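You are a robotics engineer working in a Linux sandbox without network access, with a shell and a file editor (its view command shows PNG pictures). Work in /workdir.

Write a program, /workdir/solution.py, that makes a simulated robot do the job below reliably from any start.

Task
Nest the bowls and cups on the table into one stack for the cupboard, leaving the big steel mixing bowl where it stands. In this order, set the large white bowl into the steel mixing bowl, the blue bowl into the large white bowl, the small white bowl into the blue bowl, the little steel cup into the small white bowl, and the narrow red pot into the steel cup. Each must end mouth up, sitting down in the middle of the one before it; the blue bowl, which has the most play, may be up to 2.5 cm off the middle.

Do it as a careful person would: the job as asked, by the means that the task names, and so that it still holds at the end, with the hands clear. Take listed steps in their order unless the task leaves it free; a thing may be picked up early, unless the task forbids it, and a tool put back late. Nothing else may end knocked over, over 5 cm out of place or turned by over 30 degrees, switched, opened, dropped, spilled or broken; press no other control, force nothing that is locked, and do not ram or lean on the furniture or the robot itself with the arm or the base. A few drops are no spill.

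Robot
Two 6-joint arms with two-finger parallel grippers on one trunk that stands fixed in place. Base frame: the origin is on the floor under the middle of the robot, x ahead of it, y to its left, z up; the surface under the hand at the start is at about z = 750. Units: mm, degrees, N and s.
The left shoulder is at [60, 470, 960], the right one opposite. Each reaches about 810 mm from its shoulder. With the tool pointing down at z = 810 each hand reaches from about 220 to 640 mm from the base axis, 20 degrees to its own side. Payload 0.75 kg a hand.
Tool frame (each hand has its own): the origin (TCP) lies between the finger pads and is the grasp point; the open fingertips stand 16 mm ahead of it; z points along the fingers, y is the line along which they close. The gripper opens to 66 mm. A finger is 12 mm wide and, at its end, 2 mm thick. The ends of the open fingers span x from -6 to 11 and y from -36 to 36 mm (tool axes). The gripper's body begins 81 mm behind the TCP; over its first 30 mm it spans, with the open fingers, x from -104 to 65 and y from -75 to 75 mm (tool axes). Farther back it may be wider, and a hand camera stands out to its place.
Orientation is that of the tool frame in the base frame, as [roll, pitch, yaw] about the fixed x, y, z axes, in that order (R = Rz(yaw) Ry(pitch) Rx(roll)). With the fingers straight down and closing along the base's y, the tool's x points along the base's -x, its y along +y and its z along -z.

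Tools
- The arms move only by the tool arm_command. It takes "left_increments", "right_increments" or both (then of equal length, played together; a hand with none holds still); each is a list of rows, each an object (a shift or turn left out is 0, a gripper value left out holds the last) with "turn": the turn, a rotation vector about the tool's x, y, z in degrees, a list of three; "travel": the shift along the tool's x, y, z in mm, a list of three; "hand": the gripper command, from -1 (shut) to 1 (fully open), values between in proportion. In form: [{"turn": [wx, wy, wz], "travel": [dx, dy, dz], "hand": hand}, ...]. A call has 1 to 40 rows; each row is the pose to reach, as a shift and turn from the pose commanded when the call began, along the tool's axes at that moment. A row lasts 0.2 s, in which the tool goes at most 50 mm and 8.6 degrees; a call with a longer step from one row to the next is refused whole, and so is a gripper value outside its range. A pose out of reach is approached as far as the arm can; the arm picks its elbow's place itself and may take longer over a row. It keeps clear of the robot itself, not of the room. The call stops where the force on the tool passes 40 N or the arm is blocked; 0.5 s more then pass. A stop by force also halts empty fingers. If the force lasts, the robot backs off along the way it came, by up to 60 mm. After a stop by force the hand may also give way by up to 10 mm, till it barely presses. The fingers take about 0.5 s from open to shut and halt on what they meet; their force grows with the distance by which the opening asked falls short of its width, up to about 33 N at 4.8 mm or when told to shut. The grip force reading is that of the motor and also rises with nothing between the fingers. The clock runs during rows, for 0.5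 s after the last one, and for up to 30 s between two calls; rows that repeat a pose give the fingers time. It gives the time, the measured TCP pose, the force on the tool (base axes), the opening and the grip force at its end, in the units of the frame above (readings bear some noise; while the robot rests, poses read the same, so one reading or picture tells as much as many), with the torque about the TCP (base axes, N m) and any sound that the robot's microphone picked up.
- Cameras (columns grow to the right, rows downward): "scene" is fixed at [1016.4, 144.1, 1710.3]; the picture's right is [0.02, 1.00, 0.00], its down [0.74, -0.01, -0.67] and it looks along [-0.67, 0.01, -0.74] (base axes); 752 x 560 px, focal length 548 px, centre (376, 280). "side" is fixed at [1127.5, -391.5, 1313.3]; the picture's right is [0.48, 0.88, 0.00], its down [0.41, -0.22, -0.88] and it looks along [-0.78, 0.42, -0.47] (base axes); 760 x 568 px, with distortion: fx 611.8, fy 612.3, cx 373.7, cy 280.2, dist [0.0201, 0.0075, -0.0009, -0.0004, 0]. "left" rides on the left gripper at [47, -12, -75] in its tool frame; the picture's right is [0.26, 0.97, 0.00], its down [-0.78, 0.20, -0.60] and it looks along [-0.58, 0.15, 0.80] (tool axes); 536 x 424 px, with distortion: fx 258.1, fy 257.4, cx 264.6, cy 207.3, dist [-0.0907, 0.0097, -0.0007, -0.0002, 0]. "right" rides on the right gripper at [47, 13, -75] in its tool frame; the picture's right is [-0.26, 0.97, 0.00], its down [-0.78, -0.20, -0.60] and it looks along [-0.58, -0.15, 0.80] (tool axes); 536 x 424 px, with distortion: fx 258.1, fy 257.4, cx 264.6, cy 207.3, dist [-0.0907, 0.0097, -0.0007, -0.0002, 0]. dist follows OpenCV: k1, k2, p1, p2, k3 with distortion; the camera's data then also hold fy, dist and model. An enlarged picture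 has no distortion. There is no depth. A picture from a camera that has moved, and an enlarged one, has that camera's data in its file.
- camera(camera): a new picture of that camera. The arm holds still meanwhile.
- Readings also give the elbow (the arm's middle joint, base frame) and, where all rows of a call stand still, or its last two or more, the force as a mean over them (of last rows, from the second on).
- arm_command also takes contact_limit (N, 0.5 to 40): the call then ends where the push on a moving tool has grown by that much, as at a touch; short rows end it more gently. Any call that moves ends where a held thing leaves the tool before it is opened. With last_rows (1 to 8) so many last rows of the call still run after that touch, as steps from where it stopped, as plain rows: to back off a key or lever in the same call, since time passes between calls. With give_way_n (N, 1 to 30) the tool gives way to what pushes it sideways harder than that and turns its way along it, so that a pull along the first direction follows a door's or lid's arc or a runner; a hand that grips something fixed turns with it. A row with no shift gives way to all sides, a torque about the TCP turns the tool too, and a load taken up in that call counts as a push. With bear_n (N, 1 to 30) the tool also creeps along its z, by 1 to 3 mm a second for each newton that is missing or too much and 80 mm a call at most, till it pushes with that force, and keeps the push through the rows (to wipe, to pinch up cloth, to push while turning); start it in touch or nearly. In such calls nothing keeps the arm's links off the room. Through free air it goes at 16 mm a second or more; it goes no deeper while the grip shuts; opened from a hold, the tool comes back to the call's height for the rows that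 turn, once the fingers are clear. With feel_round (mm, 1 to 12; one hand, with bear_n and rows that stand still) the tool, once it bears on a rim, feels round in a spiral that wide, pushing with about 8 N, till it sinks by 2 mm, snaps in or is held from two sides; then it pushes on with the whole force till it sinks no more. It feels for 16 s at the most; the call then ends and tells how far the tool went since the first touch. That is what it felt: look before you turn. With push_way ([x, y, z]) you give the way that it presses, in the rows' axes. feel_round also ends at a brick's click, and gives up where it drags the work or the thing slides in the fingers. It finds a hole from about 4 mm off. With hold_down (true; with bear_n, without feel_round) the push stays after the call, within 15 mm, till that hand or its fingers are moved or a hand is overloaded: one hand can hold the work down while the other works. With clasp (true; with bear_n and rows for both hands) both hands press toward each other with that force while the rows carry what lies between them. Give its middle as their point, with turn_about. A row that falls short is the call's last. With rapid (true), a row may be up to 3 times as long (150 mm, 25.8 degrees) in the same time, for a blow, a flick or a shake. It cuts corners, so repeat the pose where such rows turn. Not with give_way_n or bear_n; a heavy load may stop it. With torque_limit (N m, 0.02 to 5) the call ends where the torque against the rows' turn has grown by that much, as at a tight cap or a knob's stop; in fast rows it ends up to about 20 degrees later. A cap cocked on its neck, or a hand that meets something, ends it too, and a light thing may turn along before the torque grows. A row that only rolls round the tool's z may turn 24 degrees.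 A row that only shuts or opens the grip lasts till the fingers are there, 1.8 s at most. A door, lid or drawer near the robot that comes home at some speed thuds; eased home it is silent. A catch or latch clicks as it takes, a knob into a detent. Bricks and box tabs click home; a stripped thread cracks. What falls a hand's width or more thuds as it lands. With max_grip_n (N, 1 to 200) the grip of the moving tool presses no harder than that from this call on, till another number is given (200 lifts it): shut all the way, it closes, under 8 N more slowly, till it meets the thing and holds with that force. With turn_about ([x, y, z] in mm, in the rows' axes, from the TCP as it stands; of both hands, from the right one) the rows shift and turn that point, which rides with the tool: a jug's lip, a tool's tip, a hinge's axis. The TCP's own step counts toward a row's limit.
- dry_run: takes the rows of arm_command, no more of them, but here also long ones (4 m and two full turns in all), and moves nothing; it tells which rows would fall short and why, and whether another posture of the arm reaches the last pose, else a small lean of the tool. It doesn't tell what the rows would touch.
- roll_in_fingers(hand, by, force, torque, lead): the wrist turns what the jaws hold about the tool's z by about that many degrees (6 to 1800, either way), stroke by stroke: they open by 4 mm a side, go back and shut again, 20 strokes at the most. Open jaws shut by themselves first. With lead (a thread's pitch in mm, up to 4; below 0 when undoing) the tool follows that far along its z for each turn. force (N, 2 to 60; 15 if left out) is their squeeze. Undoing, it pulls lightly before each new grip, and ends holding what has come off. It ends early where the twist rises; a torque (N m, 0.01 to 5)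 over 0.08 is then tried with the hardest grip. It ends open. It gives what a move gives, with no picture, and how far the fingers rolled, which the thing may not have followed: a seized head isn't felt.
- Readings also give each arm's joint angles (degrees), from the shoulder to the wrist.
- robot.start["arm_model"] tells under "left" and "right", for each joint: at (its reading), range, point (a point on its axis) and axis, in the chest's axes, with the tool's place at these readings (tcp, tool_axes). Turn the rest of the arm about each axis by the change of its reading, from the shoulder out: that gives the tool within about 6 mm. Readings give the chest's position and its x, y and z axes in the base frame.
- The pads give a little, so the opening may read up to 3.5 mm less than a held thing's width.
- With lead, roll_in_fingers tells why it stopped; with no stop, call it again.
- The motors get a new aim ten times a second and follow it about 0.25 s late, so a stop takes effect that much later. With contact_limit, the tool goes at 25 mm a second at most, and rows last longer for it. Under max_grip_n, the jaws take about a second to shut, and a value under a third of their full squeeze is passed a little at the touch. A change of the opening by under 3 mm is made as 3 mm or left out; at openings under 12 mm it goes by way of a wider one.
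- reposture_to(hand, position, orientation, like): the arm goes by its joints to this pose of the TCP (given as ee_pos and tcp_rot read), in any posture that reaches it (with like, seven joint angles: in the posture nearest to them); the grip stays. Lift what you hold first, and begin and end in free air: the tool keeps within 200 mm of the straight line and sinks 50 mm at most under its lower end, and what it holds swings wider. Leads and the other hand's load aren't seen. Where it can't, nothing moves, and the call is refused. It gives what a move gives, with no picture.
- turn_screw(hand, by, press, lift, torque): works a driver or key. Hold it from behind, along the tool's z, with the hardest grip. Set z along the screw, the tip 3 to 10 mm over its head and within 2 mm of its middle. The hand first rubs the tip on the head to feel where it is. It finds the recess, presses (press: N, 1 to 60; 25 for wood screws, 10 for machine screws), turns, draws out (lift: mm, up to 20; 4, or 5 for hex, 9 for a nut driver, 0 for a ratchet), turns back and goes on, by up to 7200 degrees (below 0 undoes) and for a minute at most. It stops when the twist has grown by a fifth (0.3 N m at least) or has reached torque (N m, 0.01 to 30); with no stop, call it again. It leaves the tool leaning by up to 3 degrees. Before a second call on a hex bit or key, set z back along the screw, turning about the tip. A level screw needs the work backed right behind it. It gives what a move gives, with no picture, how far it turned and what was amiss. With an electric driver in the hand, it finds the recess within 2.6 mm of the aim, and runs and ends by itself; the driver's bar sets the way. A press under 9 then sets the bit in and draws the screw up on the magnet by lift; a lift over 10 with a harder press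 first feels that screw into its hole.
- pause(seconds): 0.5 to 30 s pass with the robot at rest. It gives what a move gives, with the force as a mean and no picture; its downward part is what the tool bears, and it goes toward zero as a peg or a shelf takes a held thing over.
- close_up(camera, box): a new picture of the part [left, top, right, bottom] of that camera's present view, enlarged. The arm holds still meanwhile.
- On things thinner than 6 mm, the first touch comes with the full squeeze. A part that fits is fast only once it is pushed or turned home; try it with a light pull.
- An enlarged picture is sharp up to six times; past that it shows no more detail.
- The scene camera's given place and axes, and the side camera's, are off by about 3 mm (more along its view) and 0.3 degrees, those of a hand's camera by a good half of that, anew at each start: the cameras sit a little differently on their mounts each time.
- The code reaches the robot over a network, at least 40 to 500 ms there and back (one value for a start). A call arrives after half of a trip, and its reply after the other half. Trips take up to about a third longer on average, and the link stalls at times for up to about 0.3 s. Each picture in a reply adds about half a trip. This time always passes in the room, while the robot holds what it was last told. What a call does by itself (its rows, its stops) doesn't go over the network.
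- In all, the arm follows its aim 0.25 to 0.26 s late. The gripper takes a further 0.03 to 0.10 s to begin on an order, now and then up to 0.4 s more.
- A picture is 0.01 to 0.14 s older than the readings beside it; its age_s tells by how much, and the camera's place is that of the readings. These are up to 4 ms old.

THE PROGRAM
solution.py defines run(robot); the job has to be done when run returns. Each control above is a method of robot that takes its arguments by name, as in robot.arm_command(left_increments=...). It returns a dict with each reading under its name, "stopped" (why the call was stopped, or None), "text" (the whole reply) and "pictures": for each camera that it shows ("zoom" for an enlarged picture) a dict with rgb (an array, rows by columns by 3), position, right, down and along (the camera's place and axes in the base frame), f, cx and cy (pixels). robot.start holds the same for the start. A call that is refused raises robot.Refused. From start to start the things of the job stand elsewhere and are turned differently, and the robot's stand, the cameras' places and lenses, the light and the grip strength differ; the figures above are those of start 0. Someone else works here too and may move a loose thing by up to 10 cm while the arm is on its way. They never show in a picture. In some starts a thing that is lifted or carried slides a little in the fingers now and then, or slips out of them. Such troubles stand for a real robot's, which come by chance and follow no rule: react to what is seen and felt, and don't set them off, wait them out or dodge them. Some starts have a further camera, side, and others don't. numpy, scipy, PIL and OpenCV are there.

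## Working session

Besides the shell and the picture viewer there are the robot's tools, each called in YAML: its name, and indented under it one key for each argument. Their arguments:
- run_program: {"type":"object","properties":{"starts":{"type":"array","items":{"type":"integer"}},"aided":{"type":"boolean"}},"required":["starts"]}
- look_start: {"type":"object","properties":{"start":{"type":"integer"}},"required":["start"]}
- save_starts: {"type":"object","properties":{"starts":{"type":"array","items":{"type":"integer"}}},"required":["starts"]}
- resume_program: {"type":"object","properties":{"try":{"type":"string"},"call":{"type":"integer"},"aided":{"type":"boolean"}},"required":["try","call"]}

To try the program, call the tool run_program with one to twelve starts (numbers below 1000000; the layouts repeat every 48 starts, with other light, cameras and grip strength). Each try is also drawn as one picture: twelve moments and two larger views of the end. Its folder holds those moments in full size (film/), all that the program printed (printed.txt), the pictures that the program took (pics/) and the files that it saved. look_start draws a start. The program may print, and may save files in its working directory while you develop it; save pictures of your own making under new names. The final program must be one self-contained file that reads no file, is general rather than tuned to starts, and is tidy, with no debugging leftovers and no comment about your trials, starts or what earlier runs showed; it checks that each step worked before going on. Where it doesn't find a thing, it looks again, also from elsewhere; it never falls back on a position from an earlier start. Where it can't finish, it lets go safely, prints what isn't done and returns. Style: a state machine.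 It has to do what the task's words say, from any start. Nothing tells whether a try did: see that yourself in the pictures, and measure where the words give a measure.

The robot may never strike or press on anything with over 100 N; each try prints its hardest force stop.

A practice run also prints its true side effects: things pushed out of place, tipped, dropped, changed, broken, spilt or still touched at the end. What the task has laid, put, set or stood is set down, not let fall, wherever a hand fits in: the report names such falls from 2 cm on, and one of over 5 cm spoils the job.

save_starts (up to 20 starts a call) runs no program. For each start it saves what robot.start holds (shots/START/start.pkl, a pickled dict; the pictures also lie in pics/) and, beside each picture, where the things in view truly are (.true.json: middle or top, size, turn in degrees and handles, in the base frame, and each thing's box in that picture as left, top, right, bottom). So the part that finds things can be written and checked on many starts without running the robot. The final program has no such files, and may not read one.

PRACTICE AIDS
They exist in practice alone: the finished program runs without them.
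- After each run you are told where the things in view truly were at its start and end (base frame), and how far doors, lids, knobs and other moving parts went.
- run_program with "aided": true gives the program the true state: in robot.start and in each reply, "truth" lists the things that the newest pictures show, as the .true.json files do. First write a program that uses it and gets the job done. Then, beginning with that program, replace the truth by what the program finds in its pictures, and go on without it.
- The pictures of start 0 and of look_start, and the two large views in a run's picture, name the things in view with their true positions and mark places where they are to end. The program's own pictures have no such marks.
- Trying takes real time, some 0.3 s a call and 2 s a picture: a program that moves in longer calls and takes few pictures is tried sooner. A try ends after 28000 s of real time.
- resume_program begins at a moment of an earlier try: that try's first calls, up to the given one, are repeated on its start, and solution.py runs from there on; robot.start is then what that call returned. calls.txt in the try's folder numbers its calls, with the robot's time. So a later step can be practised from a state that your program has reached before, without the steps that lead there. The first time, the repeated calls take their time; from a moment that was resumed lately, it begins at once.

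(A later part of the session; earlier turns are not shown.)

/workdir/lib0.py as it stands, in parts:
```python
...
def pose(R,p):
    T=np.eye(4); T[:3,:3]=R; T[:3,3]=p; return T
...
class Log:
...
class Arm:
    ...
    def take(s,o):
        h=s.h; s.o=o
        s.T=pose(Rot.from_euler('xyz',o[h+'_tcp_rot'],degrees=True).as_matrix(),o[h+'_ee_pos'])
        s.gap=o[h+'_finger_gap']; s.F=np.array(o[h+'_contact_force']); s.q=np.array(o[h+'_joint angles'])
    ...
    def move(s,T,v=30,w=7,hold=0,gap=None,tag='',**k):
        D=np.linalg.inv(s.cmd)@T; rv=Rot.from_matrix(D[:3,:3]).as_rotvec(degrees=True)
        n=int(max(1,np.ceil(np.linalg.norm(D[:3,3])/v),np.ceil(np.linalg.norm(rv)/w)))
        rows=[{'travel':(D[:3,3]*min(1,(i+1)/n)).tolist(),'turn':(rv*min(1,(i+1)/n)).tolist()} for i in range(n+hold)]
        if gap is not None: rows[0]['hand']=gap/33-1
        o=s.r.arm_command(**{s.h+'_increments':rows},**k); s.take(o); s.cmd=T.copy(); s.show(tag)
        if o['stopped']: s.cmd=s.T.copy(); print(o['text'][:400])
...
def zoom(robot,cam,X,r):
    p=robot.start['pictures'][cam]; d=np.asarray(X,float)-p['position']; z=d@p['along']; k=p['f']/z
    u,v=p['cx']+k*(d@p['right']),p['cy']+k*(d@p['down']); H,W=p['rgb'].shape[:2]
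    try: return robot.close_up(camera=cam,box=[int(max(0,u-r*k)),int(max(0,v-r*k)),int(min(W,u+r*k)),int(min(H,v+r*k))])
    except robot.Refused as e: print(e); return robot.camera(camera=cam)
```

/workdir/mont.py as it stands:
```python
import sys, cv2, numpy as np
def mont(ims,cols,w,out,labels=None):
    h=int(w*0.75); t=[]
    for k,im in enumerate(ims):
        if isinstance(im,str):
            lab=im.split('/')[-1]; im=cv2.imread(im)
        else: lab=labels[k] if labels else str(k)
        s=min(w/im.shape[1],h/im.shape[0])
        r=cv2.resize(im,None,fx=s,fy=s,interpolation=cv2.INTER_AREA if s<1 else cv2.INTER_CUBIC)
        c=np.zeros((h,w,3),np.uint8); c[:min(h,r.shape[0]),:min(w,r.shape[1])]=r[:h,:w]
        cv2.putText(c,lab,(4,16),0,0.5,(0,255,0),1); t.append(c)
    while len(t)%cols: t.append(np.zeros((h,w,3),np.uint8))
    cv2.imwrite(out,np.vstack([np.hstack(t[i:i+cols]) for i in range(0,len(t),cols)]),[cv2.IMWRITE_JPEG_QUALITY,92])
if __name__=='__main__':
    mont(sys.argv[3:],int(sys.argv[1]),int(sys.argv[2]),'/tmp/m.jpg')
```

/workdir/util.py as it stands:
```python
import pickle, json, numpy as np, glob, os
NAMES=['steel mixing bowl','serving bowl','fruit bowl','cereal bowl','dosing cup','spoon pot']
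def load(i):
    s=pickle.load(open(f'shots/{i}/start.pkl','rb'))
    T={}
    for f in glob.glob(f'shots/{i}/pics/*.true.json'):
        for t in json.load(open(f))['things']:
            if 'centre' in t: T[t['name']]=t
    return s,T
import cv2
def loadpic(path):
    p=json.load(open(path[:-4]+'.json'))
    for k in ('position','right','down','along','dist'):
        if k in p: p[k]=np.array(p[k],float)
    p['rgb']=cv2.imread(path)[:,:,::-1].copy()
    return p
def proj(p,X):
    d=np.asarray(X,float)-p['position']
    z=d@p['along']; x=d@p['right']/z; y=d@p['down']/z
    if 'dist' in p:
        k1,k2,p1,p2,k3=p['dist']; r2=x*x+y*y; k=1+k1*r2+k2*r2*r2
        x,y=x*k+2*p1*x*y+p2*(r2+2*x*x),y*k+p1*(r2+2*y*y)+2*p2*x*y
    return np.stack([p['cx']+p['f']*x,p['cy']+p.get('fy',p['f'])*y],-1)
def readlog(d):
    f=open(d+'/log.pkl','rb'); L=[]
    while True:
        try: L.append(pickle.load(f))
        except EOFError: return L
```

```bash
cd /workdir && python3 - <<'E'
import re
L=open('runs/007_start9/printed.txt').read().replace('\n         ',' ').split('\n')
for l in L[7:52]: print(re.sub(r' +',' ',re.sub(r'\] \[[-0-9., ]+\] gap','] gap',l)).replace('.0,',',').replace('.0]',']')[:260])
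from util import *
L=readlog('runs/007_start9')
from mont import mont
P=[(tag,c,p) for n,tag,k,o in L[1:] for c,p in o['pictures'].items() if c in('left','right') and tag.split(':')[1] in ('hover','over','in','set','after')][:20]
mont([p['rgb'][:,:,::-1] for t,c,p in P],5,400,'/tmp/m.jpg',[t for t,c,p in P])
print(set(k for n,tag,kk,o in L for k in o if not k.startswith(('left_','right_')) and 'times' not in k))
E
```

```text
 23.4 l up [ 433.6 298.3 1032.9] err [ -0.1 -1.1 -21.5] [ 1.4 3.7 -0.2] F [ 2.6 -2.3 -14.7] gap 5.0 33.2 q [ 24. 3. 93. 0. 74. -90.] 
 27.1 l over [ 416.6 73.3 1047.7] err [-0.2 2.5 -6.7] [1. 1.1 0.3] F [-17.2 19.4 -15.5] gap 5.0 33.0 q [ 48. 27. 55. 0. 84. -90.] [486, 20, 977] tilt 12 [894, 1060]
 32.5 l in [410. 53.6 888.5] err [-0.8 2.8 0.1] [0.6 0.7 0.1] F [ 2.3 -3. 2.5] gap 4.8 33.0 q [ 50. 33. 77. -0. 57. -88.] [479, -1, 819] tilt 10 [739, 900]
 34.9 l set [410.3 53.1 883.2] err [-1.5 1.3 1.8] [0.5 0.5 0.1] F [ 0.8 -1.2 3.4] gap 4.3 33.0 q [ 50. 33. 77. -0. 56. -88.] [481, -3, 818] tilt 8 [743, 893]
 37.3 l open [410.7 53.6 883. ] err [-1.1 1.8 1.6] [0.7 0.3 0. ] F [-3.4 3.6 0.5] gap 16.6 0.8 q [ 50. 33. 77. -1. 56. -88.] [478, -2, 816] tilt 5 [745, 887]
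 39.7 l out [401.9 64.7 909.5] err [ -1.2 3.3 -20.2] [2.2 1.6 0.1] F [ 2.6 -2.6 -7.2] gap 16.3 0.0 q [ 50. 30. 77. -1. 61. -88.] [474, 1, 812] tilt 0 [754, 870]
 41.7 l up [ 404.3 62.1 1008.5] err [ 1.2 0.7 -21.2] [2.1 1.5 0.1] F [ 1.1 -1.7 -7.9] gap 16.3 0.0 q [ 50. 27. 62. -1. 79. -88.] [474, 1, 812] tilt 0 [754, 870]
 46.9 l park [ 334. 398.6 1078.8] err [ 4. -1.4 -1.2] [ 0.1 0.8 -0.7] F [13.5 -4.3 5.1] gap 16.3 0.0 q [ 14. -14. 101. 0. 93. 14.] 
 51.2 r high [ 437.2 -283. 961.9] err [-3.3 -3.3 2.8] [-0. 1. -0.3] F [-10.9 -5.4 -1.4] gap 66.0 0.0 q [ 26. 6. 103. 0. 57. -90.] [500, -250, 786] tilt 0 [750, 821]
 53.7 r hover [ 430.4 -285.3 866.6] err [-0.2 -0.6 6. ] [ 0.4 -0. -0.1] F [ 2.1 -1.1 6.2] gap 36.0 0.0 q [ 26. 12. 115. 1. 38. -91.] [500, -250, 786] tilt 0 [750, 821]
 56.5 r down [ 436.6 -282. 822.7] err [-3.9 -2.3 3.6] [ 0.2 0.5 -0.1] F [-9. -4.3 4.8] gap 36.0 0.0 q [ 26. 19. 115. 1. 32. -91.] [500, -250, 786] tilt 0 [750, 821]
 58.9 r shut [ 437.9 -280.1 823.7] err [-2.6 -0.4 4.6] [0.4 0.2 0.1] F [-8. -3.5 5.6] gap 3.6 33.2 q [ 26. 19. 115. 1. 31. -91.] [502, -253, 786] tilt 1 [748, 824]
 61.5 r lift [ 431.6 -283.5 833.5] err [ -8.9 -3.8 -15.6] [-0.9 2.7 0.2] F [ 1.2 2.3 -13.5] gap 3.4 33.2 q [ 26. 18. 114. 1. 36. -91.] [493, -260, 790] tilt 5 [746, 833]
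 65.4 r up [ 439. -280.8 1002.4] err [ -1.5 -1.1 -16.7] [-0.9 2.7 0. ] F [ 1.1 1.9 -10.9] gap 3.4 33.1 q [ 26. 5. 96. 0. 67. -90.] 
 69.0 r over [ 435.2 -51.6 1016.1] err [-0.5 -2. -3. ] [-0.5 0.8 -0.2] F [-17.5 -19.5 -11.3] gap 3.4 33.4 q [ 48. 34. 50. 0. 82. -90.] [490, -10, 973] tilt 4 [932, 1015]
 74.2 r in [425.6 -41.6 865.8] err [-0.1 -2. 1.7] [-0.2 0.7 -0. ] F [1.5 1.5 3.1] gap 3.4 32.7 q [ 50. 38. 72. 0. 56. -89.] [478, 3, 823] tilt 3 [782, 864]
 77.4 r set [426.5 -41.7 846.8] err [-1.2 0.9 5.2] [ 0.2 0.4 -0.1] F [1.7 1.8 5.3] gap 3.4 32.8 q [ 49. 39. 74. 0. 52. -89.] [478, 3, 804] tilt 3 [764, 845]
 79.8 r open [426.9 -41.9 846.6] err [-0.8 0.7 5. ] [ 0.1 0.3 -0.1] F [-4.8 -4.8 3.4] gap 16.1 0.0 q [ 49. 39. 74. 0. 52. -89.] [474, 4, 804] tilt 2 [766, 843]
 82.2 r out [418.8 -54.2 872.9] err [ -0.3 -2. -17. ] [-1.5 1.6 -0.2] F [13.7 15.1 -4.3] gap 16.3 0.1 q [ 49. 35. 74. -0. 57. -89.] [477, 1, 801] tilt 0 [765, 836]
 84.2 r up [419.5 -54.3 969. ] err [ 0.4 -2.1 -20.9] [-2. 1.9 -0.3] F [ 0.9 0.8 -7.6] gap 16.3 0.0 q [ 49. 32. 62. -0. 74. -89.] [477, 1, 801] tilt 0 [765, 836]
 89.3 r park [ 333.6 -398.6 1078.9] err [ 3.6 1.4 -1.1] [-0.1 0.8 0.4] F [12.6 4.3 4. ] gap 16.3 0.0 q [ 15. -14. 101. 0. 93. 14.] 
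 94.5 l high [219.8 235.6 969.3] err [0.7 2.2 7.4] [-0.2 -0.5 0.4] F [0.1 1.1 7.8] gap 65.8 0.1 q [ 56. -21. 130. -0. 55. -90.] [253, 183, 785] tilt 0 [750, 819]
 97.0 l hover [215.3 240.8 866. ] err [ 1.7 -0.8 7.4] [-0.1 -0.3 -0.1] F [-0.4 -0.2 8.1] gap 35.8 0.1 q [ 56. -10. 144. -0. 31. -90.] [253, 183, 785] tilt 0 [750, 819]
 99.6 l down [220.6 232.2 829.8] err [ 1.5 -1.2 7.9] [-0.1 -0.3 -0.2] F [ 0.4 -0.7 8.7] gap 35.8 0.0 q [ 56. -1. 144. -0. 22. -90.] [253, 183, 785] tilt 0 [750, 819]
 102.0 l shut [220.7 231.7 829.4] err [ 1.6 -1.7 7.5] [-0.5 -0.6 -0.3] F [ 1.5 -2.9 10. ] gap 3.4 32.6 q [ 56. -1. 144. -0. 21. -90.] [259, 183, 786] tilt 4 [746, 826]
 104.6 l lift [215.5 239.9 846.9] err [-3.6 6.5 -5. ] [ 1.6 0.7 -0.3] F [ 1.8 0.2 -14.7] gap 3.4 33.1 q [ 56. -5. 143. -0. 29. -90.] [252, 195, 798] tilt 5 [756, 840]
 108.4 l up [ 218.6 236. 1015. ] err [-0.5 2.6 -6.9] [ 1.6 0.7 -0.2] F [ 3.5 -2.6 -10.3] gap 3.4 32.5 q [ 56. -22. 122. -0. 67. -90.] 
 112.7 l over [ 436.2 45.5 1019.7] err [-3.3 0.2 -2.2] [ 0.6 0.2 -0.6] F [-19.4 19.9 -11.1] gap 3.4 32.7 q [ 48. 35. 47. -0. 84. -90.] [480, 6, 971] tilt 5 [930, 1012]
 117.7 l in [440.2 41.2 880.9] err [0.7 1.9 3. ] [ 0.4 0.4 -0.1] F [ 2.2 -2.6 4.6] gap 3.4 33.1 q [ 48. 39. 67. -0. 60. -90.] [483, 2, 832] tilt 5 [791, 873]
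 120.8 l set [436.6 38.9 861.1] err [0.1 1.6 4.7] [ 0.3 0.3 -0.2] F [ 1.4 -2. 5.6] gap 3.4 32.9 q [ 49. 40. 69. -0. 56. -89.] [479, -1, 813] tilt 4 [772, 853]
 123.0 l open [436.8 38. 861.3] err [0.3 0.7 4.9] [ 0.1 0.2 -0.2] F [ 2.6 -3.2 5. ] gap 16.3 0.0 q [ 49. 40. 69. -0. 56. -89.] [477, -1, 811] tilt 0 [776, 845]
 125.4 l out [428. 48.4 885. ] err [ 0.1 1.4 -19.7] [ 1.6 1.5 -0.1] F [ 12.5 -13.4 -4.7] gap 16.3 0.1 q [ 49. 37. 70. -0. 61. -89.] [477, -1, 811] tilt 0 [776, 845]
 127.3 l up [428.1 48.9 981.3] err [ 0.2 1.9 -23.4] [ 2.1 1.9 -0.1] F [ 0.8 -1.3 -8.2] gap 16.3 0.0 q [ 49. 34. 56. -0. 78. -89.] [477, -1, 811] tilt 0 [776, 845]
 132.5 l park [ 333.8 398.4 1079.2] err [ 3.8 -1.6 -0.8] [ 0.1 1. -0.7] F [13.3 -3.9 4.2] gap 16.3 0.0 q [ 15. -14. 101. 0. 94. 14.] 
 138.1 r high [228. 0.3 967.7] err [ 1.3 -3.8 2.7] [-0.5 0.1 -0.3] F [ -5.9 -18.3 -5. ] gap 66.0 0.0 q [ 70. 28. 68. -0. 82. -90.] [239, 39, 788] tilt 0 [750, 825]
 140.7 r hover [226.8 1.9 873.3] err [ 0.8 -0.2 7.4] [-0. -0.1 0.1] F [1.4 2. 6. ] gap 36.0 0.0 q [ 71. 32. 79. -0. 66. -90.] [239, 39, 788] tilt 0 [750, 825]
 143.4 r down [227.4 4.7 832.2] err [0.7 0.6 7.2] [-0. -0.1 0.1] F [1.4 1. 5.7] gap 36.0 0.1 q [ 71. 36. 81. -0. 60. -90.] [239, 39, 788] tilt 0 [750, 825]
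 145.8 r shut [226.8 4.4 830.6] err [0.1 0.3 5.6] [ 0.1 -0. 0.1] F [1.7 5.3 6.5] gap 1.9 32.7 q [ 71. 36. 81. -0. 60. -90.] [242, 40, 788] tilt 1 [750, 826]
 148.7 r lift [224.3 -3.5 836.1] err [ -2.4 -7.6 -18.9] [-2.5 0.8 0.1] F [-0.7 -0.1 -9.9] gap 1.9 33.1 q [ 71. 36. 80. -0. 64. -90.] [240, 29, 791] tilt 4 [750, 831]
 152.5 r up [ 228.4 3.7 1008.7] err [ 1.7 -0.4 -16.3] [-2.3 0.7 -0.2] F [ 0.1 -0.4 -8.5] gap 1.9 32.7 q [ 70. 30. 57. -0. 93. -90.] 
 154.9 r over [ 379.1 -17.9 1025.4] err [-76.2 9.7 0.4] [-0.1 0.2 7.5] F [-11.1 -15.2 -5.3] gap 1.9 33.0 q [ 55. 49. 18. 0. 110. -91.] [402, 11, 982] tilt 2 [943, 1021]
 160.1 r in [457.2 -20.7 891.7] err [-76.1 17.9 -0.3] [-0.2 0.3 7.4] F [-3.3 -3.5 2.5] gap 1.9 33.4 q [ 48. 63. 18. 0. 96. -97.] [480, 7, 848] tilt 2 [809, 888]
 163.2 r set [458.5 -22.9 873.9] err [-74.8 22.7 5.4] [ 0.4 -0.1 7.6] F [15.2 19.7 11.1] gap 1.9 33.1 q [ 48. 59. 29. 1. 88. -98.] [482, 7, 832] tilt 1 [794, 870]
 165.6 r open [458.5 -25.6 868.9] err [-74.8 20. 0.4] [-0. 0.3 7.4] F [-8.4 -8.4 -0.5] gap 15.8 0.1 q [ 48. 59. 30. 0. 88. -98.] [482, 7, 832] tilt 1 [794, 871]
 167.9 r out [456.8 -28.2 919.2] err [-74.8 19.3 0.8] [0. 0.2 7.4] F [-12.5 -13.3 -1.1] gap 15.8 0.1 q [ 48. 60. 17. 0. 99. -98.] [482, 7, 832] tilt 1 [794, 871]
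{"left joints allow a turn about the tool's z of", 'chest axes', 'right hand out of reach, approached as far as the arm can', "right joints allow a turn about the tool's z of", 'clock', 'arm_model', 'text', 'chest position', 'stopped', 'truth', 'taken', 'pictures'}
```

View /tmp/m.jpg

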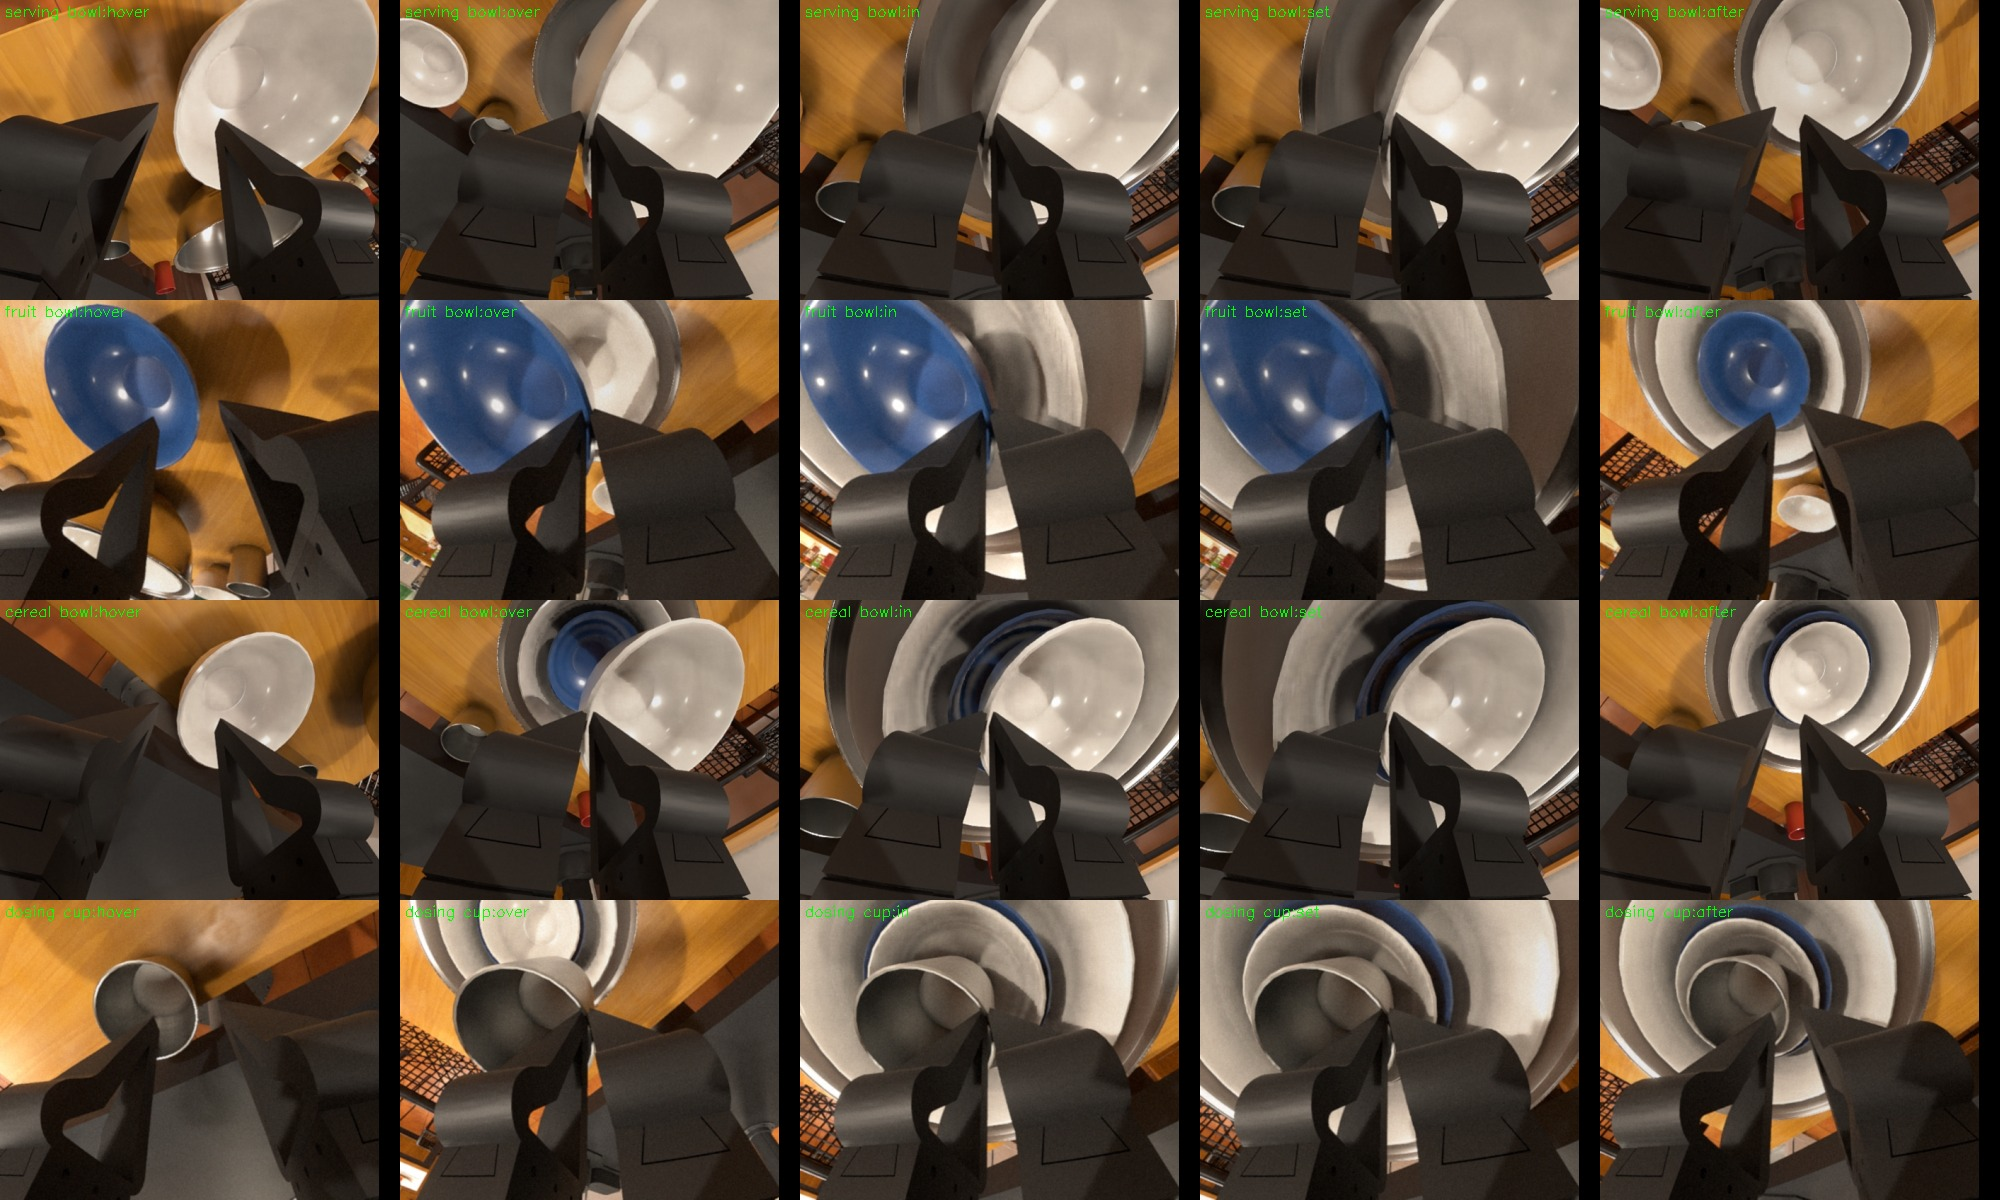

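```bash
cd /workdir && cat > kin0.py <<'E'
def rot(ax,a): return Rot.from_euler(ax,a,degrees=True).as_matrix()
R0=np.array([[0,0,1.],[0,1,0],[-1,0,0]]); MIR=np.diag([1.,-1,1,1])
def fk(h,q):
    A=rot('z',q[0])@rot('y',q[1]); B=A@rot('y',q[2]-90); C=B@rot('x',q[3])@rot('y',q[4])@rot('x',q[5])
    T=pose(C@R0,np.array([60,-470,960.])+A@[60,0,300]+B[:,0]*300+C[:,0]*199.8)
    return MIR@T@MIR if h=='left' else T
def ik(h,T):
    if h=='left': T=MIR@T@MIR
    w=T[:3,3]-199.8*T[:3,2]-[60,-470,960]; a=np.hypot(60,300); b=300; d=np.linalg.norm(w); off=np.degrees(np.arctan2(60,300))
    q1=np.degrees(np.arctan2(w[1],w[0])); q2=90-np.degrees(np.arcsin(w[2]/d)+np.arccos((a*a+d*d-b*b)/2/a/d))-off
    q3=180-np.degrees(np.arccos((a*a+b*b-d*d)/2/a/b))+off
    M=(rot('z',q1)@rot('y',q2+q3-90)).T@T[:3,:3]@R0.T
    return np.r_[q1,q2,q3,Rot.from_matrix(M).as_euler('XYX',degrees=True)]
E
cat > exp2.py <<'E'
def run(robot):
    np.set_printoptions(precision=2)
    robot=Log(robot); rng=np.random.default_rng(0); D=[]
    A={h:Arm(robot,h) for h in ('left','right')}
    Arm.show=lambda s,t:None
    def park(h):
        sg=1 if h=='left' else -1
        o=robot.reposture_to(hand=h,position=[330,450*sg,1080],orientation=[180,0,180]); A[h].take(o); A[h].cmd=pose(np.diag([-1.,1,-1]),[330,450*sg,1080])
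        print(o['clock'],o[h+'_ee_pos'],o[h+'_tcp_rot'],ik(h,A[h].T),A[h].q,[k for k in o if not k.startswith(('left','right'))])
    park('left'); park('right')
    for h in A:
        a=A[h]
        for q0 in ([48,35,55,0,75,-90],[25,3,100,0,60,-90],[55,-15,125,0,60,-90]):
            q=np.array(q0,float)
            for k in range(14):
                qp=ik(h,a.cmd); qr=ik(h,a.T)
                if k: q=np.array(q0)+rng.normal(size=6)*2 if k<6 else q+rng.normal(size=6)*0.6
                a.move(fk(h,q),hold=2,gap=36)
                r=ik(h,a.T); D.append((h,qp,q,qr,r))
                if h=='left' and k<8: print(q-qp,r-q)
                if k in (0,3):
                    robot.camera(camera=h)
                if k==3:
                    for j in range(3):
                        a.take(robot.pause(seconds=1.5))
                        if h=='left': print('   pause',ik(h,a.T)-q,a.F)
        park(h)
    pickle.dump(D,open('D.pkl','wb'))
E
cat lib0.py kin0.py exp2.py > solution.py
```

```text
(no output)
```

run_program:
  starts: [9,3]
  aided: true

```text
start 9: the program ran to its end; ended at 175 s after 118 calls; force stops 0; side effects: none; picture: runs/008_start9/film.png
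truly, at the start (base frame, mm): serving bowl middle [520.0, 260.0, 808.0], turned -90.0 degrees; mixing bowl top [480.0, 0.0, 754.0], turned -90.0 degrees; fruit bowl middle [500.0, -250.0, 786.0], turned -90.0 degrees; serving bowl top [520.0, 260.0, 761.0], turned -90.0 degrees; cereal bowl middle [253.0, 183.0, 785.0], turned -13.0 degrees; fruit bowl top [500.0, -250.0, 761.0], turned -90.0 degrees; dosing cup middle [239.0, 39.0, 788.0], turned 169.0 degrees; bowl top [253.0, 183.0, 761.0], turned -13.0 degrees; spoon pot middle [245.0, -330.0, 793.0], turned 64.0 degrees; grinder cup top [239.0, 39.0, 754.0], turned 169.0 degrees; steel mixing bowl middle [480.0, 0.0, 812.0], turned -90.0 degrees
truly, at the end (base frame, mm): serving bowl middle [520.0, 260.0, 808.0], turned -90.0 degrees; mixing bowl top [480.0, 0.0, 754.0], turned -90.0 degrees; fruit bowl middle [500.0, -250.0, 786.0], turned -90.0 degrees; serving bowl top [520.0, 260.0, 761.0], turned -90.0 degrees; cereal bowl middle [253.0, 183.0, 785.0], turned -13.0 degrees; fruit bowl top [500.0, -250.0, 761.0], turned -90.0 degrees; dosing cup middle [239.0, 39.0, 788.0], turned 169.0 degrees; bowl top [253.0, 183.0, 761.0], turned -13.0 degrees; spoon pot middle [245.0, -330.0, 793.0], turned 64.0 degrees; grinder cup top [239.0, 39.0, 754.0], turned 169.0 degrees
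 0.23] [ 0.9 -1.5 -6.9]
   pause [ 0.24  2.7   0.93 -0.13  0.09  0.23] [ 0.7 -1.7 -7.1]
   pause [ 0.24  2.6   1.11 -0.13 -0.1   0.23] [ 0.5 -1.3 -7.6]
[ 5.47  2.52  2.23  4.2  -0.24  1.34] [-0.07  0.22  0.44 -0.39  0.11 -0.03]
[ 0.98 -1.9  -1.23 -4.58  0.41 -0.26] [-0.2   2.13  1.29  0.17 -0.29  0.25]
[-0.61 -0.13 -0.1   0.32  0.13  0.21] [ 0.22  2.25  0.83 -0.1   0.03 -0.17]
[-0.39 -0.08  0.47  0.9  -0.76  0.91] [ 0.27  2.3   0.42 -0.32  0.47 -0.21]
[-26.21 -33.2   42.96   3.53 -13.45  -3.55] [ 0.23  2.12  0.13 -0.26 -0.04  0.21]
[ 0.1   4.    0.38 -1.27 -0.76 -2.18] [ 0.06 -0.01  0.13 -0.07  0.1   0.29]
[-2.65 -2.74  0.79  3.86 -0.75  5.56] [ 0.1   2.39 -0.17 -0.1   0.51 -0.2 ]
[ 1.98  1.89 -2.03 -4.06  2.01 -1.32] [-0.3   0.48  0.87  0.34 -0.3   0.04]
   pause [-0.3   0.48  0.87  0.34 -0.3   0.04] [-9.2  5.3 -4.9]
   pause [-0.3   0.48  0.87  0.34 -0.3   0.04] [-10.3   5.8  -5.1]
   pause [-0.3   0.48  0.87  0.34 -0.3   0.04] [-10.   5.  -5.]
[ 0.9  -4.32 -1.82 -1.33  0.51 -0.08] [-0.37  2.17  0.69  0.34 -0.06 -0.24]
[-0.65 -0.98  4.43  0.24 -2.43 -0.74] [0.02 1.98 0.12 0.12 0.06 0.02]
[-1.35  0.23 -0.35  0.07 -0.05  0.12] [ 0.2   1.77  0.38  0.05  0.17 -0.07]
[ 0.42 -0.46  0.85  0.44  0.51  0.7 ] [-0.14  1.97 -0.02 -0.27 -0.01 -0.1 ]
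[ 32.83 -17.66  24.5    3.03   1.1   -2.44] [-0.45  1.64 -0.13  0.16  0.09 -0.32]
[ 0.6  -0.21 -2.37 -4.8   1.03 -0.6 ] [-0.18  1.5   0.57  0.22 -0.    0.04]
[-1.66 -0.26  6.    4.7  -0.85 -2.38] [-0.08  1.44 -0.14  0.05  0.46  0.04]
[ 4.35  2.31 -1.5   0.19  1.66  3.72] [-0.13 -0.34  0.81 -0.16 -0.27  0.05]
   pause [-0.13 -0.34  0.81 -0.16 -0.27  0.05] [-5.   9.6 -3.6]
   pause [-0.13 -0.34  0.81 -0.16 -0.27  0.05] [-5.1 10.4 -3.9]
   pause [-0.13 -0.34  0.81 -0.16 -0.27  0.05] [-4.9  9.5 -4.6]
[-2.07 -2.14 -5.08  1.96 -5.7  -1.22] [0.12 1.57 0.53 0.04 0.42 0.14]
[-1.64 -1.78  4.17 -2.46  3.    1.52] [-0.08  1.25  0.07  0.15 -0.19 -0.33]
[-0.29  0.83  0.21 -0.28 -1.17 -0.78] [ 0.03  0.43 -0.05  0.22  0.48 -0.05]
[ 0.65 -0.03 -0.17  0.99 -0.77 -0.35] [-0.21  0.43  0.22 -0.08  0.17  0.07]
89.0 [331.7, 448.4, 1068.0] [179.9, -1.9, 179.5] [  4.52 -15.21 104.74   0.03  92.37   4.02] [  4.5 -15.1   0.  104.7   0.   92.4   4. ] ['stopped', 'text', 'clock', 'chest position', 'chest axes', 'truth', 'pictures']
174.9 [331.1, -448.5, 1068.9] [180.0, -1.9, -179.6] [  4.44 -15.33 104.68   0.13  92.54   4.04] [  4.4 -15.2   0.  104.6   0.1  92.6   4. ] ['stopped', 'text', 'clock', 'chest position', 'chest axes', 'truth', 'pictures']

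start 3: the program ran to its end; ended at 163 s after 118 calls; force stops 0; side effects: none; picture: runs/008_start3/film.png
truly, at the start (base frame, mm): serving bowl middle [570.0, 260.0, 808.0], turned -90.0 degrees; mixing bowl top [530.0, 0.0, 754.0], turned -90.0 degrees; fruit bowl middle [550.0, -250.0, 786.0], turned -90.0 degrees; serving bowl top [570.0, 260.0, 761.0], turned -90.0 degrees; cereal bowl middle [297.0, 240.0, 785.0], turned -94.0 degrees; fruit bowl top [550.0, -250.0, 761.0], turned -90.0 degrees; dosing cup middle [292.0, 23.0, 788.0], turned 32.0 degrees; bowl top [297.0, 240.0, 761.0], turned -94.0 degrees; spoon pot middle [294.0, -284.0, 793.0], turned 28.0 degrees; grinder cup top [292.0, 23.0, 754.0], turned 32.0 degrees; steel mixing bowl middle [530.0, 0.0, 812.0], turned -90.0 degrees
truly, at the end (base frame, mm): serving bowl middle [570.0, 260.0, 808.0], turned -90.0 degrees; mixing bowl top [530.0, 0.0, 754.0], turned -90.0 degrees; fruit bowl middle [550.0, -250.0, 786.0], turned -90.0 degrees; serving bowl top [570.0, 260.0, 761.0], turned -90.0 degrees; cereal bowl middle [297.0, 240.0, 785.0], turned -94.0 degrees; fruit bowl top [550.0, -250.0, 761.0], turned -90.0 degrees; dosing cup middle [292.0, 23.0, 788.0], turned 32.0 degrees; bowl top [297.0, 240.0, 761.0], turned -94.0 degrees; spoon pot middle [294.0, -284.0, 793.0], turned 28.0 degrees; grinder cup top [292.0, 23.0, 754.0], turned 32.0 degrees
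3  0.26] [-4.5  3.6 -9.7]
   pause [ 0.18  2.51  1.03 -0.04 -0.13  0.26] [-4.2  4.2 -9.3]
   pause [ 0.18  2.51  1.03 -0.04 -0.13  0.26] [-5.2  4.1 -9.6]
[ 5.47  2.52  2.23  4.2  -0.24  1.34] [ 0.08  0.11  0.23 -0.38  0.22  0.34]
[ 0.98 -1.9  -1.23 -4.58  0.41 -0.26] [-0.01  1.98  0.84  0.2  -0.09  0.12]
[-0.61 -0.13 -0.1   0.32  0.13  0.21] [ 0.15  2.2   0.77 -0.03 -0.14 -0.04]
[-0.39 -0.08  0.47  0.9  -0.76  0.91] [ 0.12  2.27  0.54 -0.04 -0.12 -0.16]
[-26.21 -33.2   42.96   3.53 -13.45  -3.55] [-0.11  2.08 -0.02  0.14  0.04 -0.15]
[ 0.1   4.    0.38 -1.27 -0.76 -2.18] [-0.19  0.21  0.04  0.02  0.06 -0.09]
[-2.65 -2.74  0.79  3.86 -0.75  5.56] [ 0.18  2.31 -0.33 -0.32  0.46 -0.24]
[ 1.98  1.89 -2.03 -4.06  2.01 -1.32] [-0.19  0.41  0.52  0.17  0.11 -0.11]
   pause [-0.19  0.41  0.52  0.17  0.11 -0.11] [-9.   3.6 -1.8]
   pause [-0.19  0.41  0.52  0.17  0.11 -0.11] [-8.8  4.1 -2.3]
   pause [-0.17  0.42  0.52  0.17  0.12 -0.1 ] [-8.5  3.2 -1.9]
[ 0.9  -4.32 -1.82 -1.33  0.51 -0.08] [-0.11  2.19  0.83  0.1  -0.01 -0.12]
[-0.65 -0.98  4.43  0.24 -2.43 -0.74] [ 0.13  2.25 -0.29 -0.05  0.42  0.28]
[-1.35  0.23 -0.35  0.07 -0.05  0.12] [ 0.17  1.98  0.1  -0.14  0.14 -0.16]
[ 0.42 -0.46  0.85  0.44  0.51  0.7 ] [ 0.    2.13 -0.12 -0.32 -0.26  0.08]
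[ 32.83 -17.66  24.5    3.03   1.1   -2.44] [ 0.01  1.4   0.17 -0.   -0.27  0.01]
[ 0.6  -0.21 -2.37 -4.8   1.03 -0.6 ] [0.17 1.36 0.92 0.02 0.01 0.58]
[-1.66 -0.26  6.    4.7  -0.85 -2.38] [ 0.    1.31  0.2   0.09 -0.15 -0.2 ]
[ 4.35  2.31 -1.5   0.19  1.66  3.72] [-0.12 -0.31  1.06 -0.13 -0.25 -0.25]
   pause [-0.12 -0.31  1.06 -0.13 -0.25 -0.25] [-5.1 11.7 -4.5]
   pause [-0.12 -0.31  1.06 -0.13 -0.25 -0.25] [-6.4 11.8 -5. ]
   pause [-0.12 -0.31  1.06 -0.13 -0.25 -0.25] [-4.8 10.6 -5. ]
[-2.07 -2.14 -5.08  1.96 -5.7  -1.22] [ 0.25  1.38  0.65 -0.14  0.68  0.43]
[-1.64 -1.78  4.17 -2.46  3.    1.52] [ 0.2   1.36  0.3   0.11 -0.62 -0.13]
[-0.29  0.83  0.21 -0.28 -1.17 -0.78] [0.04 0.45 0.16 0.24 0.14 0.36]
[ 0.65 -0.03 -0.17  0.99 -0.77 -0.35] [-0.08  0.51  0.31 -0.11  0.4   0.21]
82.9 [330.7, 448.9, 1068.8] [179.8, -2.2, 179.4] [  4.49 -15.2  104.59  -0.05  92.82   3.89] [  4.4 -15.1   0.  104.5   0.   92.9   3.8] ['stopped', 'text', 'clock', 'chest position', 'chest axes', 'truth', 'pictures']
162.9 [331.5, -448.7, 1069.0] [-179.9, -1.9, -179.4] [  4.47 -15.25 104.59   0.03  92.57   3.86] [  4.5 -15.2   0.  104.5   0.   92.6   3.8] ['stopped', 'text', 'clock', 'chest position', 'chest axes', 'truth', 'pictures']
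```

```bash
cd /workdir && python3 - <<'E'
import pickle,numpy as np
exec(open('lib0.py').read()); exec(open('kin0.py').read())
np.set_printoptions(precision=2)
for d in ('008_start9','008_start3'):
    D=pickle.load(open(f'runs/{d}/D.pkl','rb'))
    for h in ('left','right'):
        X=np.array([x[1:] for x in D if x[0]==h]); qp,q,qr,r=X.transpose(1,0,2)
        out=''
        for j in range(6):
            mv=(r-qr)[:,j]; e=(r-q)[:,j]
            out+=f' | j{j} +{e[mv>0.6].mean():5.2f}({e[mv>0.6].std():.2f}) -{e[mv<-0.6].mean():5.2f}({e[mv<-0.6].std():.2f})'
        print(d[-1],h[0],out)
        for g in range(3):
            s=slice(14*g,14*g+14); out=''
            for j in (1,2):
                mv=(r-qr)[s,j]; e=(r-q)[s,j]; out+=f' j{j} + {e[mv>0.3].mean():.2f}({e[mv>0.3].std():.2f}) - {e[mv<-0.3].mean():.2f}({e[mv<-0.3].std():.2f})'
            print('      ',q[s].mean(0)[:3].round(),out)
E
```

```text
9 l  | j0 +-0.20(0.12) - 0.09(0.13) | j1 + 0.13(0.23) - 1.83(0.34) | j2 + 0.12(0.19) - 0.69(0.15) | j3 +-0.10(0.17) - 0.15(0.13) | j4 +-0.11(0.14) - 0.14(0.18) | j5 +-0.08(0.16) - 0.08(0.17)
       [49. 36. 55.]  j1 + 0.35(0.08) - nan(nan) j2 + 0.41(0.23) - 0.87(0.25)
       [ 24.   3. 101.]  j1 + 0.05(0.06) - 2.16(0.15) j2 + 0.04(0.12) - 0.76(0.07)
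       [ 55. -15. 125.]  j1 + -0.26(0.09) - 1.46(0.14) j2 + -0.07(0.10) - 0.62(0.11)
9 r  | j0 +-0.08(0.11) - 0.19(0.08) | j1 + 0.12(0.19) - 1.76(0.49) | j2 + 0.03(0.20) - 0.79(0.17) | j3 +-0.14(0.15) - 0.07(0.11) | j4 +-0.23(0.13) - 0.12(0.17) | j5 + 0.01(0.21) - 0.18(0.17)
       [48. 39. 52.]  j1 + 0.32(0.10) - 2.74(0.00) j2 + -0.00(0.36) - 0.83(0.18)
       [ 27.   2. 101.]  j1 + 0.08(0.07) - 2.00(0.08) j2 + -0.05(0.06) - 0.73(0.08)
       [ 54. -14. 125.]  j1 + -0.08(0.12) - 1.33(0.09) j2 + 0.09(0.10) - 0.77(0.03)
3 l  | j0 +-0.07(0.12) - 0.12(0.10) | j1 +-0.02(0.18) - 1.93(0.40) | j2 + 0.13(0.26) - 0.96(0.34) | j3 +-0.11(0.18) - 0.08(0.12) | j4 +-0.19(0.25) - 0.03(0.39) | j5 +-0.07(0.16) --0.02(0.15)
       [49. 36. 55.]  j1 + 0.02(0.11) - nan(nan) j2 + 0.38(0.23) - 1.23(0.34)
       [ 24.   3. 101.]  j1 + 0.21(0.00) - 2.19(0.08) j2 + -0.14(0.15) - 0.73(0.13)
       [ 55. -15. 125.]  j1 + -0.17(0.14) - 1.36(0.03) j2 + 0.22(0.05) - 0.88(0.13)
3 r  | j0 + 0.04(0.15) - 0.22(0.18) | j1 + 0.15(0.21) - 1.97(0.39) | j2 +-0.21(0.41) - 0.76(0.39) | j3 +-0.16(0.17) - 0.06(0.13) | j4 +-0.08(0.24) - 0.07(0.30) | j5 + 0.08(0.15) - 0.12(0.35)
       [48. 39. 52.]  j1 + 0.29(0.27) - 2.76(0.00) j2 + -0.57(0.63) - 0.78(0.45)
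       [ 27.   2. 101.]  j1 + 0.15(0.04) - 2.13(0.12) j2 + 0.02(0.12) - 0.68(0.13)
       [ 54. -14. 125.]  j1 + -0.02(0.15) - 1.65(0.13) j2 + -0.08(0.20) - 0.72(0.00)<stdin>:16: RuntimeWarning: Mean of empty slice.
numpy/_core/_methods.py:144: RuntimeWarning: invalid value encountered in scalar divide
  ret = ret.dtype.type(ret / rcount)
numpy/_core/_methods.py:222: RuntimeWarning: Degrees of freedom <= 0 for slice
  ret = _var(a, axis=axis, dtype=dtype, out=out, ddof=ddof,
numpy/_core/_methods.py:180: RuntimeWarning: invalid value encountered in divide
  arrmean = um.true_divide(arrmean, div, out=arrmean,
numpy/_core/_methods.py:214: RuntimeWarning: invalid value encountered in scalar divide
  ret = ret.dtype.type(ret / rcount)
```

```bash
cd /workdir
python3 - <<'E'
from util import *
from mont import mont
from scipy.spatial.transform import Rotation as Rot
L=readlog('runs/007_start9')
def camtool(o,p,h):
    R=Rot.from_euler('xyz',o[h+'_tcp_rot'],degrees=True).as_matrix()
    q=dict(p); q['position']=R.T@(p['position']-o[h+'_ee_pos'])
    for k in ('right','down','along'): q[k]=R.T@p[k]
    return q
np.set_printoptions(precision=2,suppress=True)
for i in range(0,8):
    s,T=load(i)
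    print([ (q['position'].round(1),q['along'],q['f'],q['dist'][:2]) for q in [camtool(s,s['pictures'][h],h) for h in ('left','right')]])
ims=[]
sec=[(16,-4,4,2),(-10,-12,12,16),(-30,-19,19,24),(-40,-22,22,34),(-60,-28,28,34)]
for tag,h,g in [('serving bowl:high','left',66),('serving bowl:shut','left',3.6),('dosing cup:hover','right',36),('dosing cup:in','right',2)]:
    p=[o['pictures'][h] for n,t,k,o in L if t==tag and h in o['pictures']][0]
    q=camtool(L[0][3],L[0][3]['pictures'][h],h); im=cv2.resize(p['rgb'][:,:,::-1],None,fx=2,fy=2,interpolation=cv2.INTER_CUBIC); im=(255*(im/255)**0.7).astype(np.uint8)
    for sg in (1,-1):
        for z,x0,x1,t in sec:
            uv=proj(q,[[x0,sg*g/2,z],[x1,sg*g/2,z],[x1,sg*(g/2+t),z],[x0,sg*(g/2+t),z]])*2
            cv2.polylines(im,[uv.astype(np.int32)],True,(0,255,0),1)
    ims.append(im)
mont(ims,2,900,'/tmp/m.jpg')
E
```

```text
[(array([ 46.9, -12.5, -75.3]), array([-0.58,  0.15,  0.8 ]), 258.1, array([-0.09,  0.01])), (array([ 48.2,  12.7, -75. ]), array([-0.58, -0.15,  0.8 ]), 258.1, array([-0.09,  0.01]))]
[(array([ 47. , -12.8, -75.4]), array([-0.58,  0.15,  0.8 ]), 258.1, array([-0.09,  0.01])), (array([ 48.3,  12.9, -74.7]), array([-0.58, -0.15,  0.8 ]), 258.1, array([-0.09,  0.01]))]
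[(array([ 47.2, -12.7, -75.3]), array([-0.58,  0.15,  0.8 ]), 258.1, array([-0.09,  0.01])), (array([ 48.2,  12.5, -74.8]), array([-0.58, -0.15,  0.8 ]), 258.1, array([-0.09,  0.01]))]
[(array([ 47.1, -12.7, -75.3]), array([-0.58,  0.15,  0.8 ]), 258.1, array([-0.09,  0.01])), (array([ 48.3,  12.6, -75. ]), array([-0.58, -0.15,  0.8 ]), 258.1, array([-0.09,  0.01]))]
[(array([ 47.1, -12.5, -75.5]), array([-0.58,  0.15,  0.8 ]), 258.1, array([-0.09,  0.01])), (array([ 48.1,  12.5, -74.9]), array([-0.58, -0.15,  0.8 ]), 258.1, array([-0.09,  0.01]))]
[(array([ 47.1, -12.8, -75. ]), array([-0.58,  0.15,  0.8 ]), 258.1, array([-0.09,  0.01])), (array([ 48.2,  12.3, -74.9]), array([-0.58, -0.15,  0.8 ]), 258.1, array([-0.09,  0.01]))]
[(array([ 47.2, -12.9, -75.8]), array([-0.58,  0.15,  0.8 ]), 258.1, array([-0.09,  0.01])), (array([ 48. ,  12.6, -74.8]), array([-0.58, -0.15,  0.8 ]), 258.1, array([-0.09,  0.01]))]
[(array([ 46.9, -12.8, -75.3]), array([-0.58,  0.15,  0.8 ]), 258.1, array([-0.09,  0.01])), (array([ 48.1,  12.6, -74.8]), array([-0.58, -0.15,  0.8 ]), 258.1, array([-0.09,  0.01]))]
```

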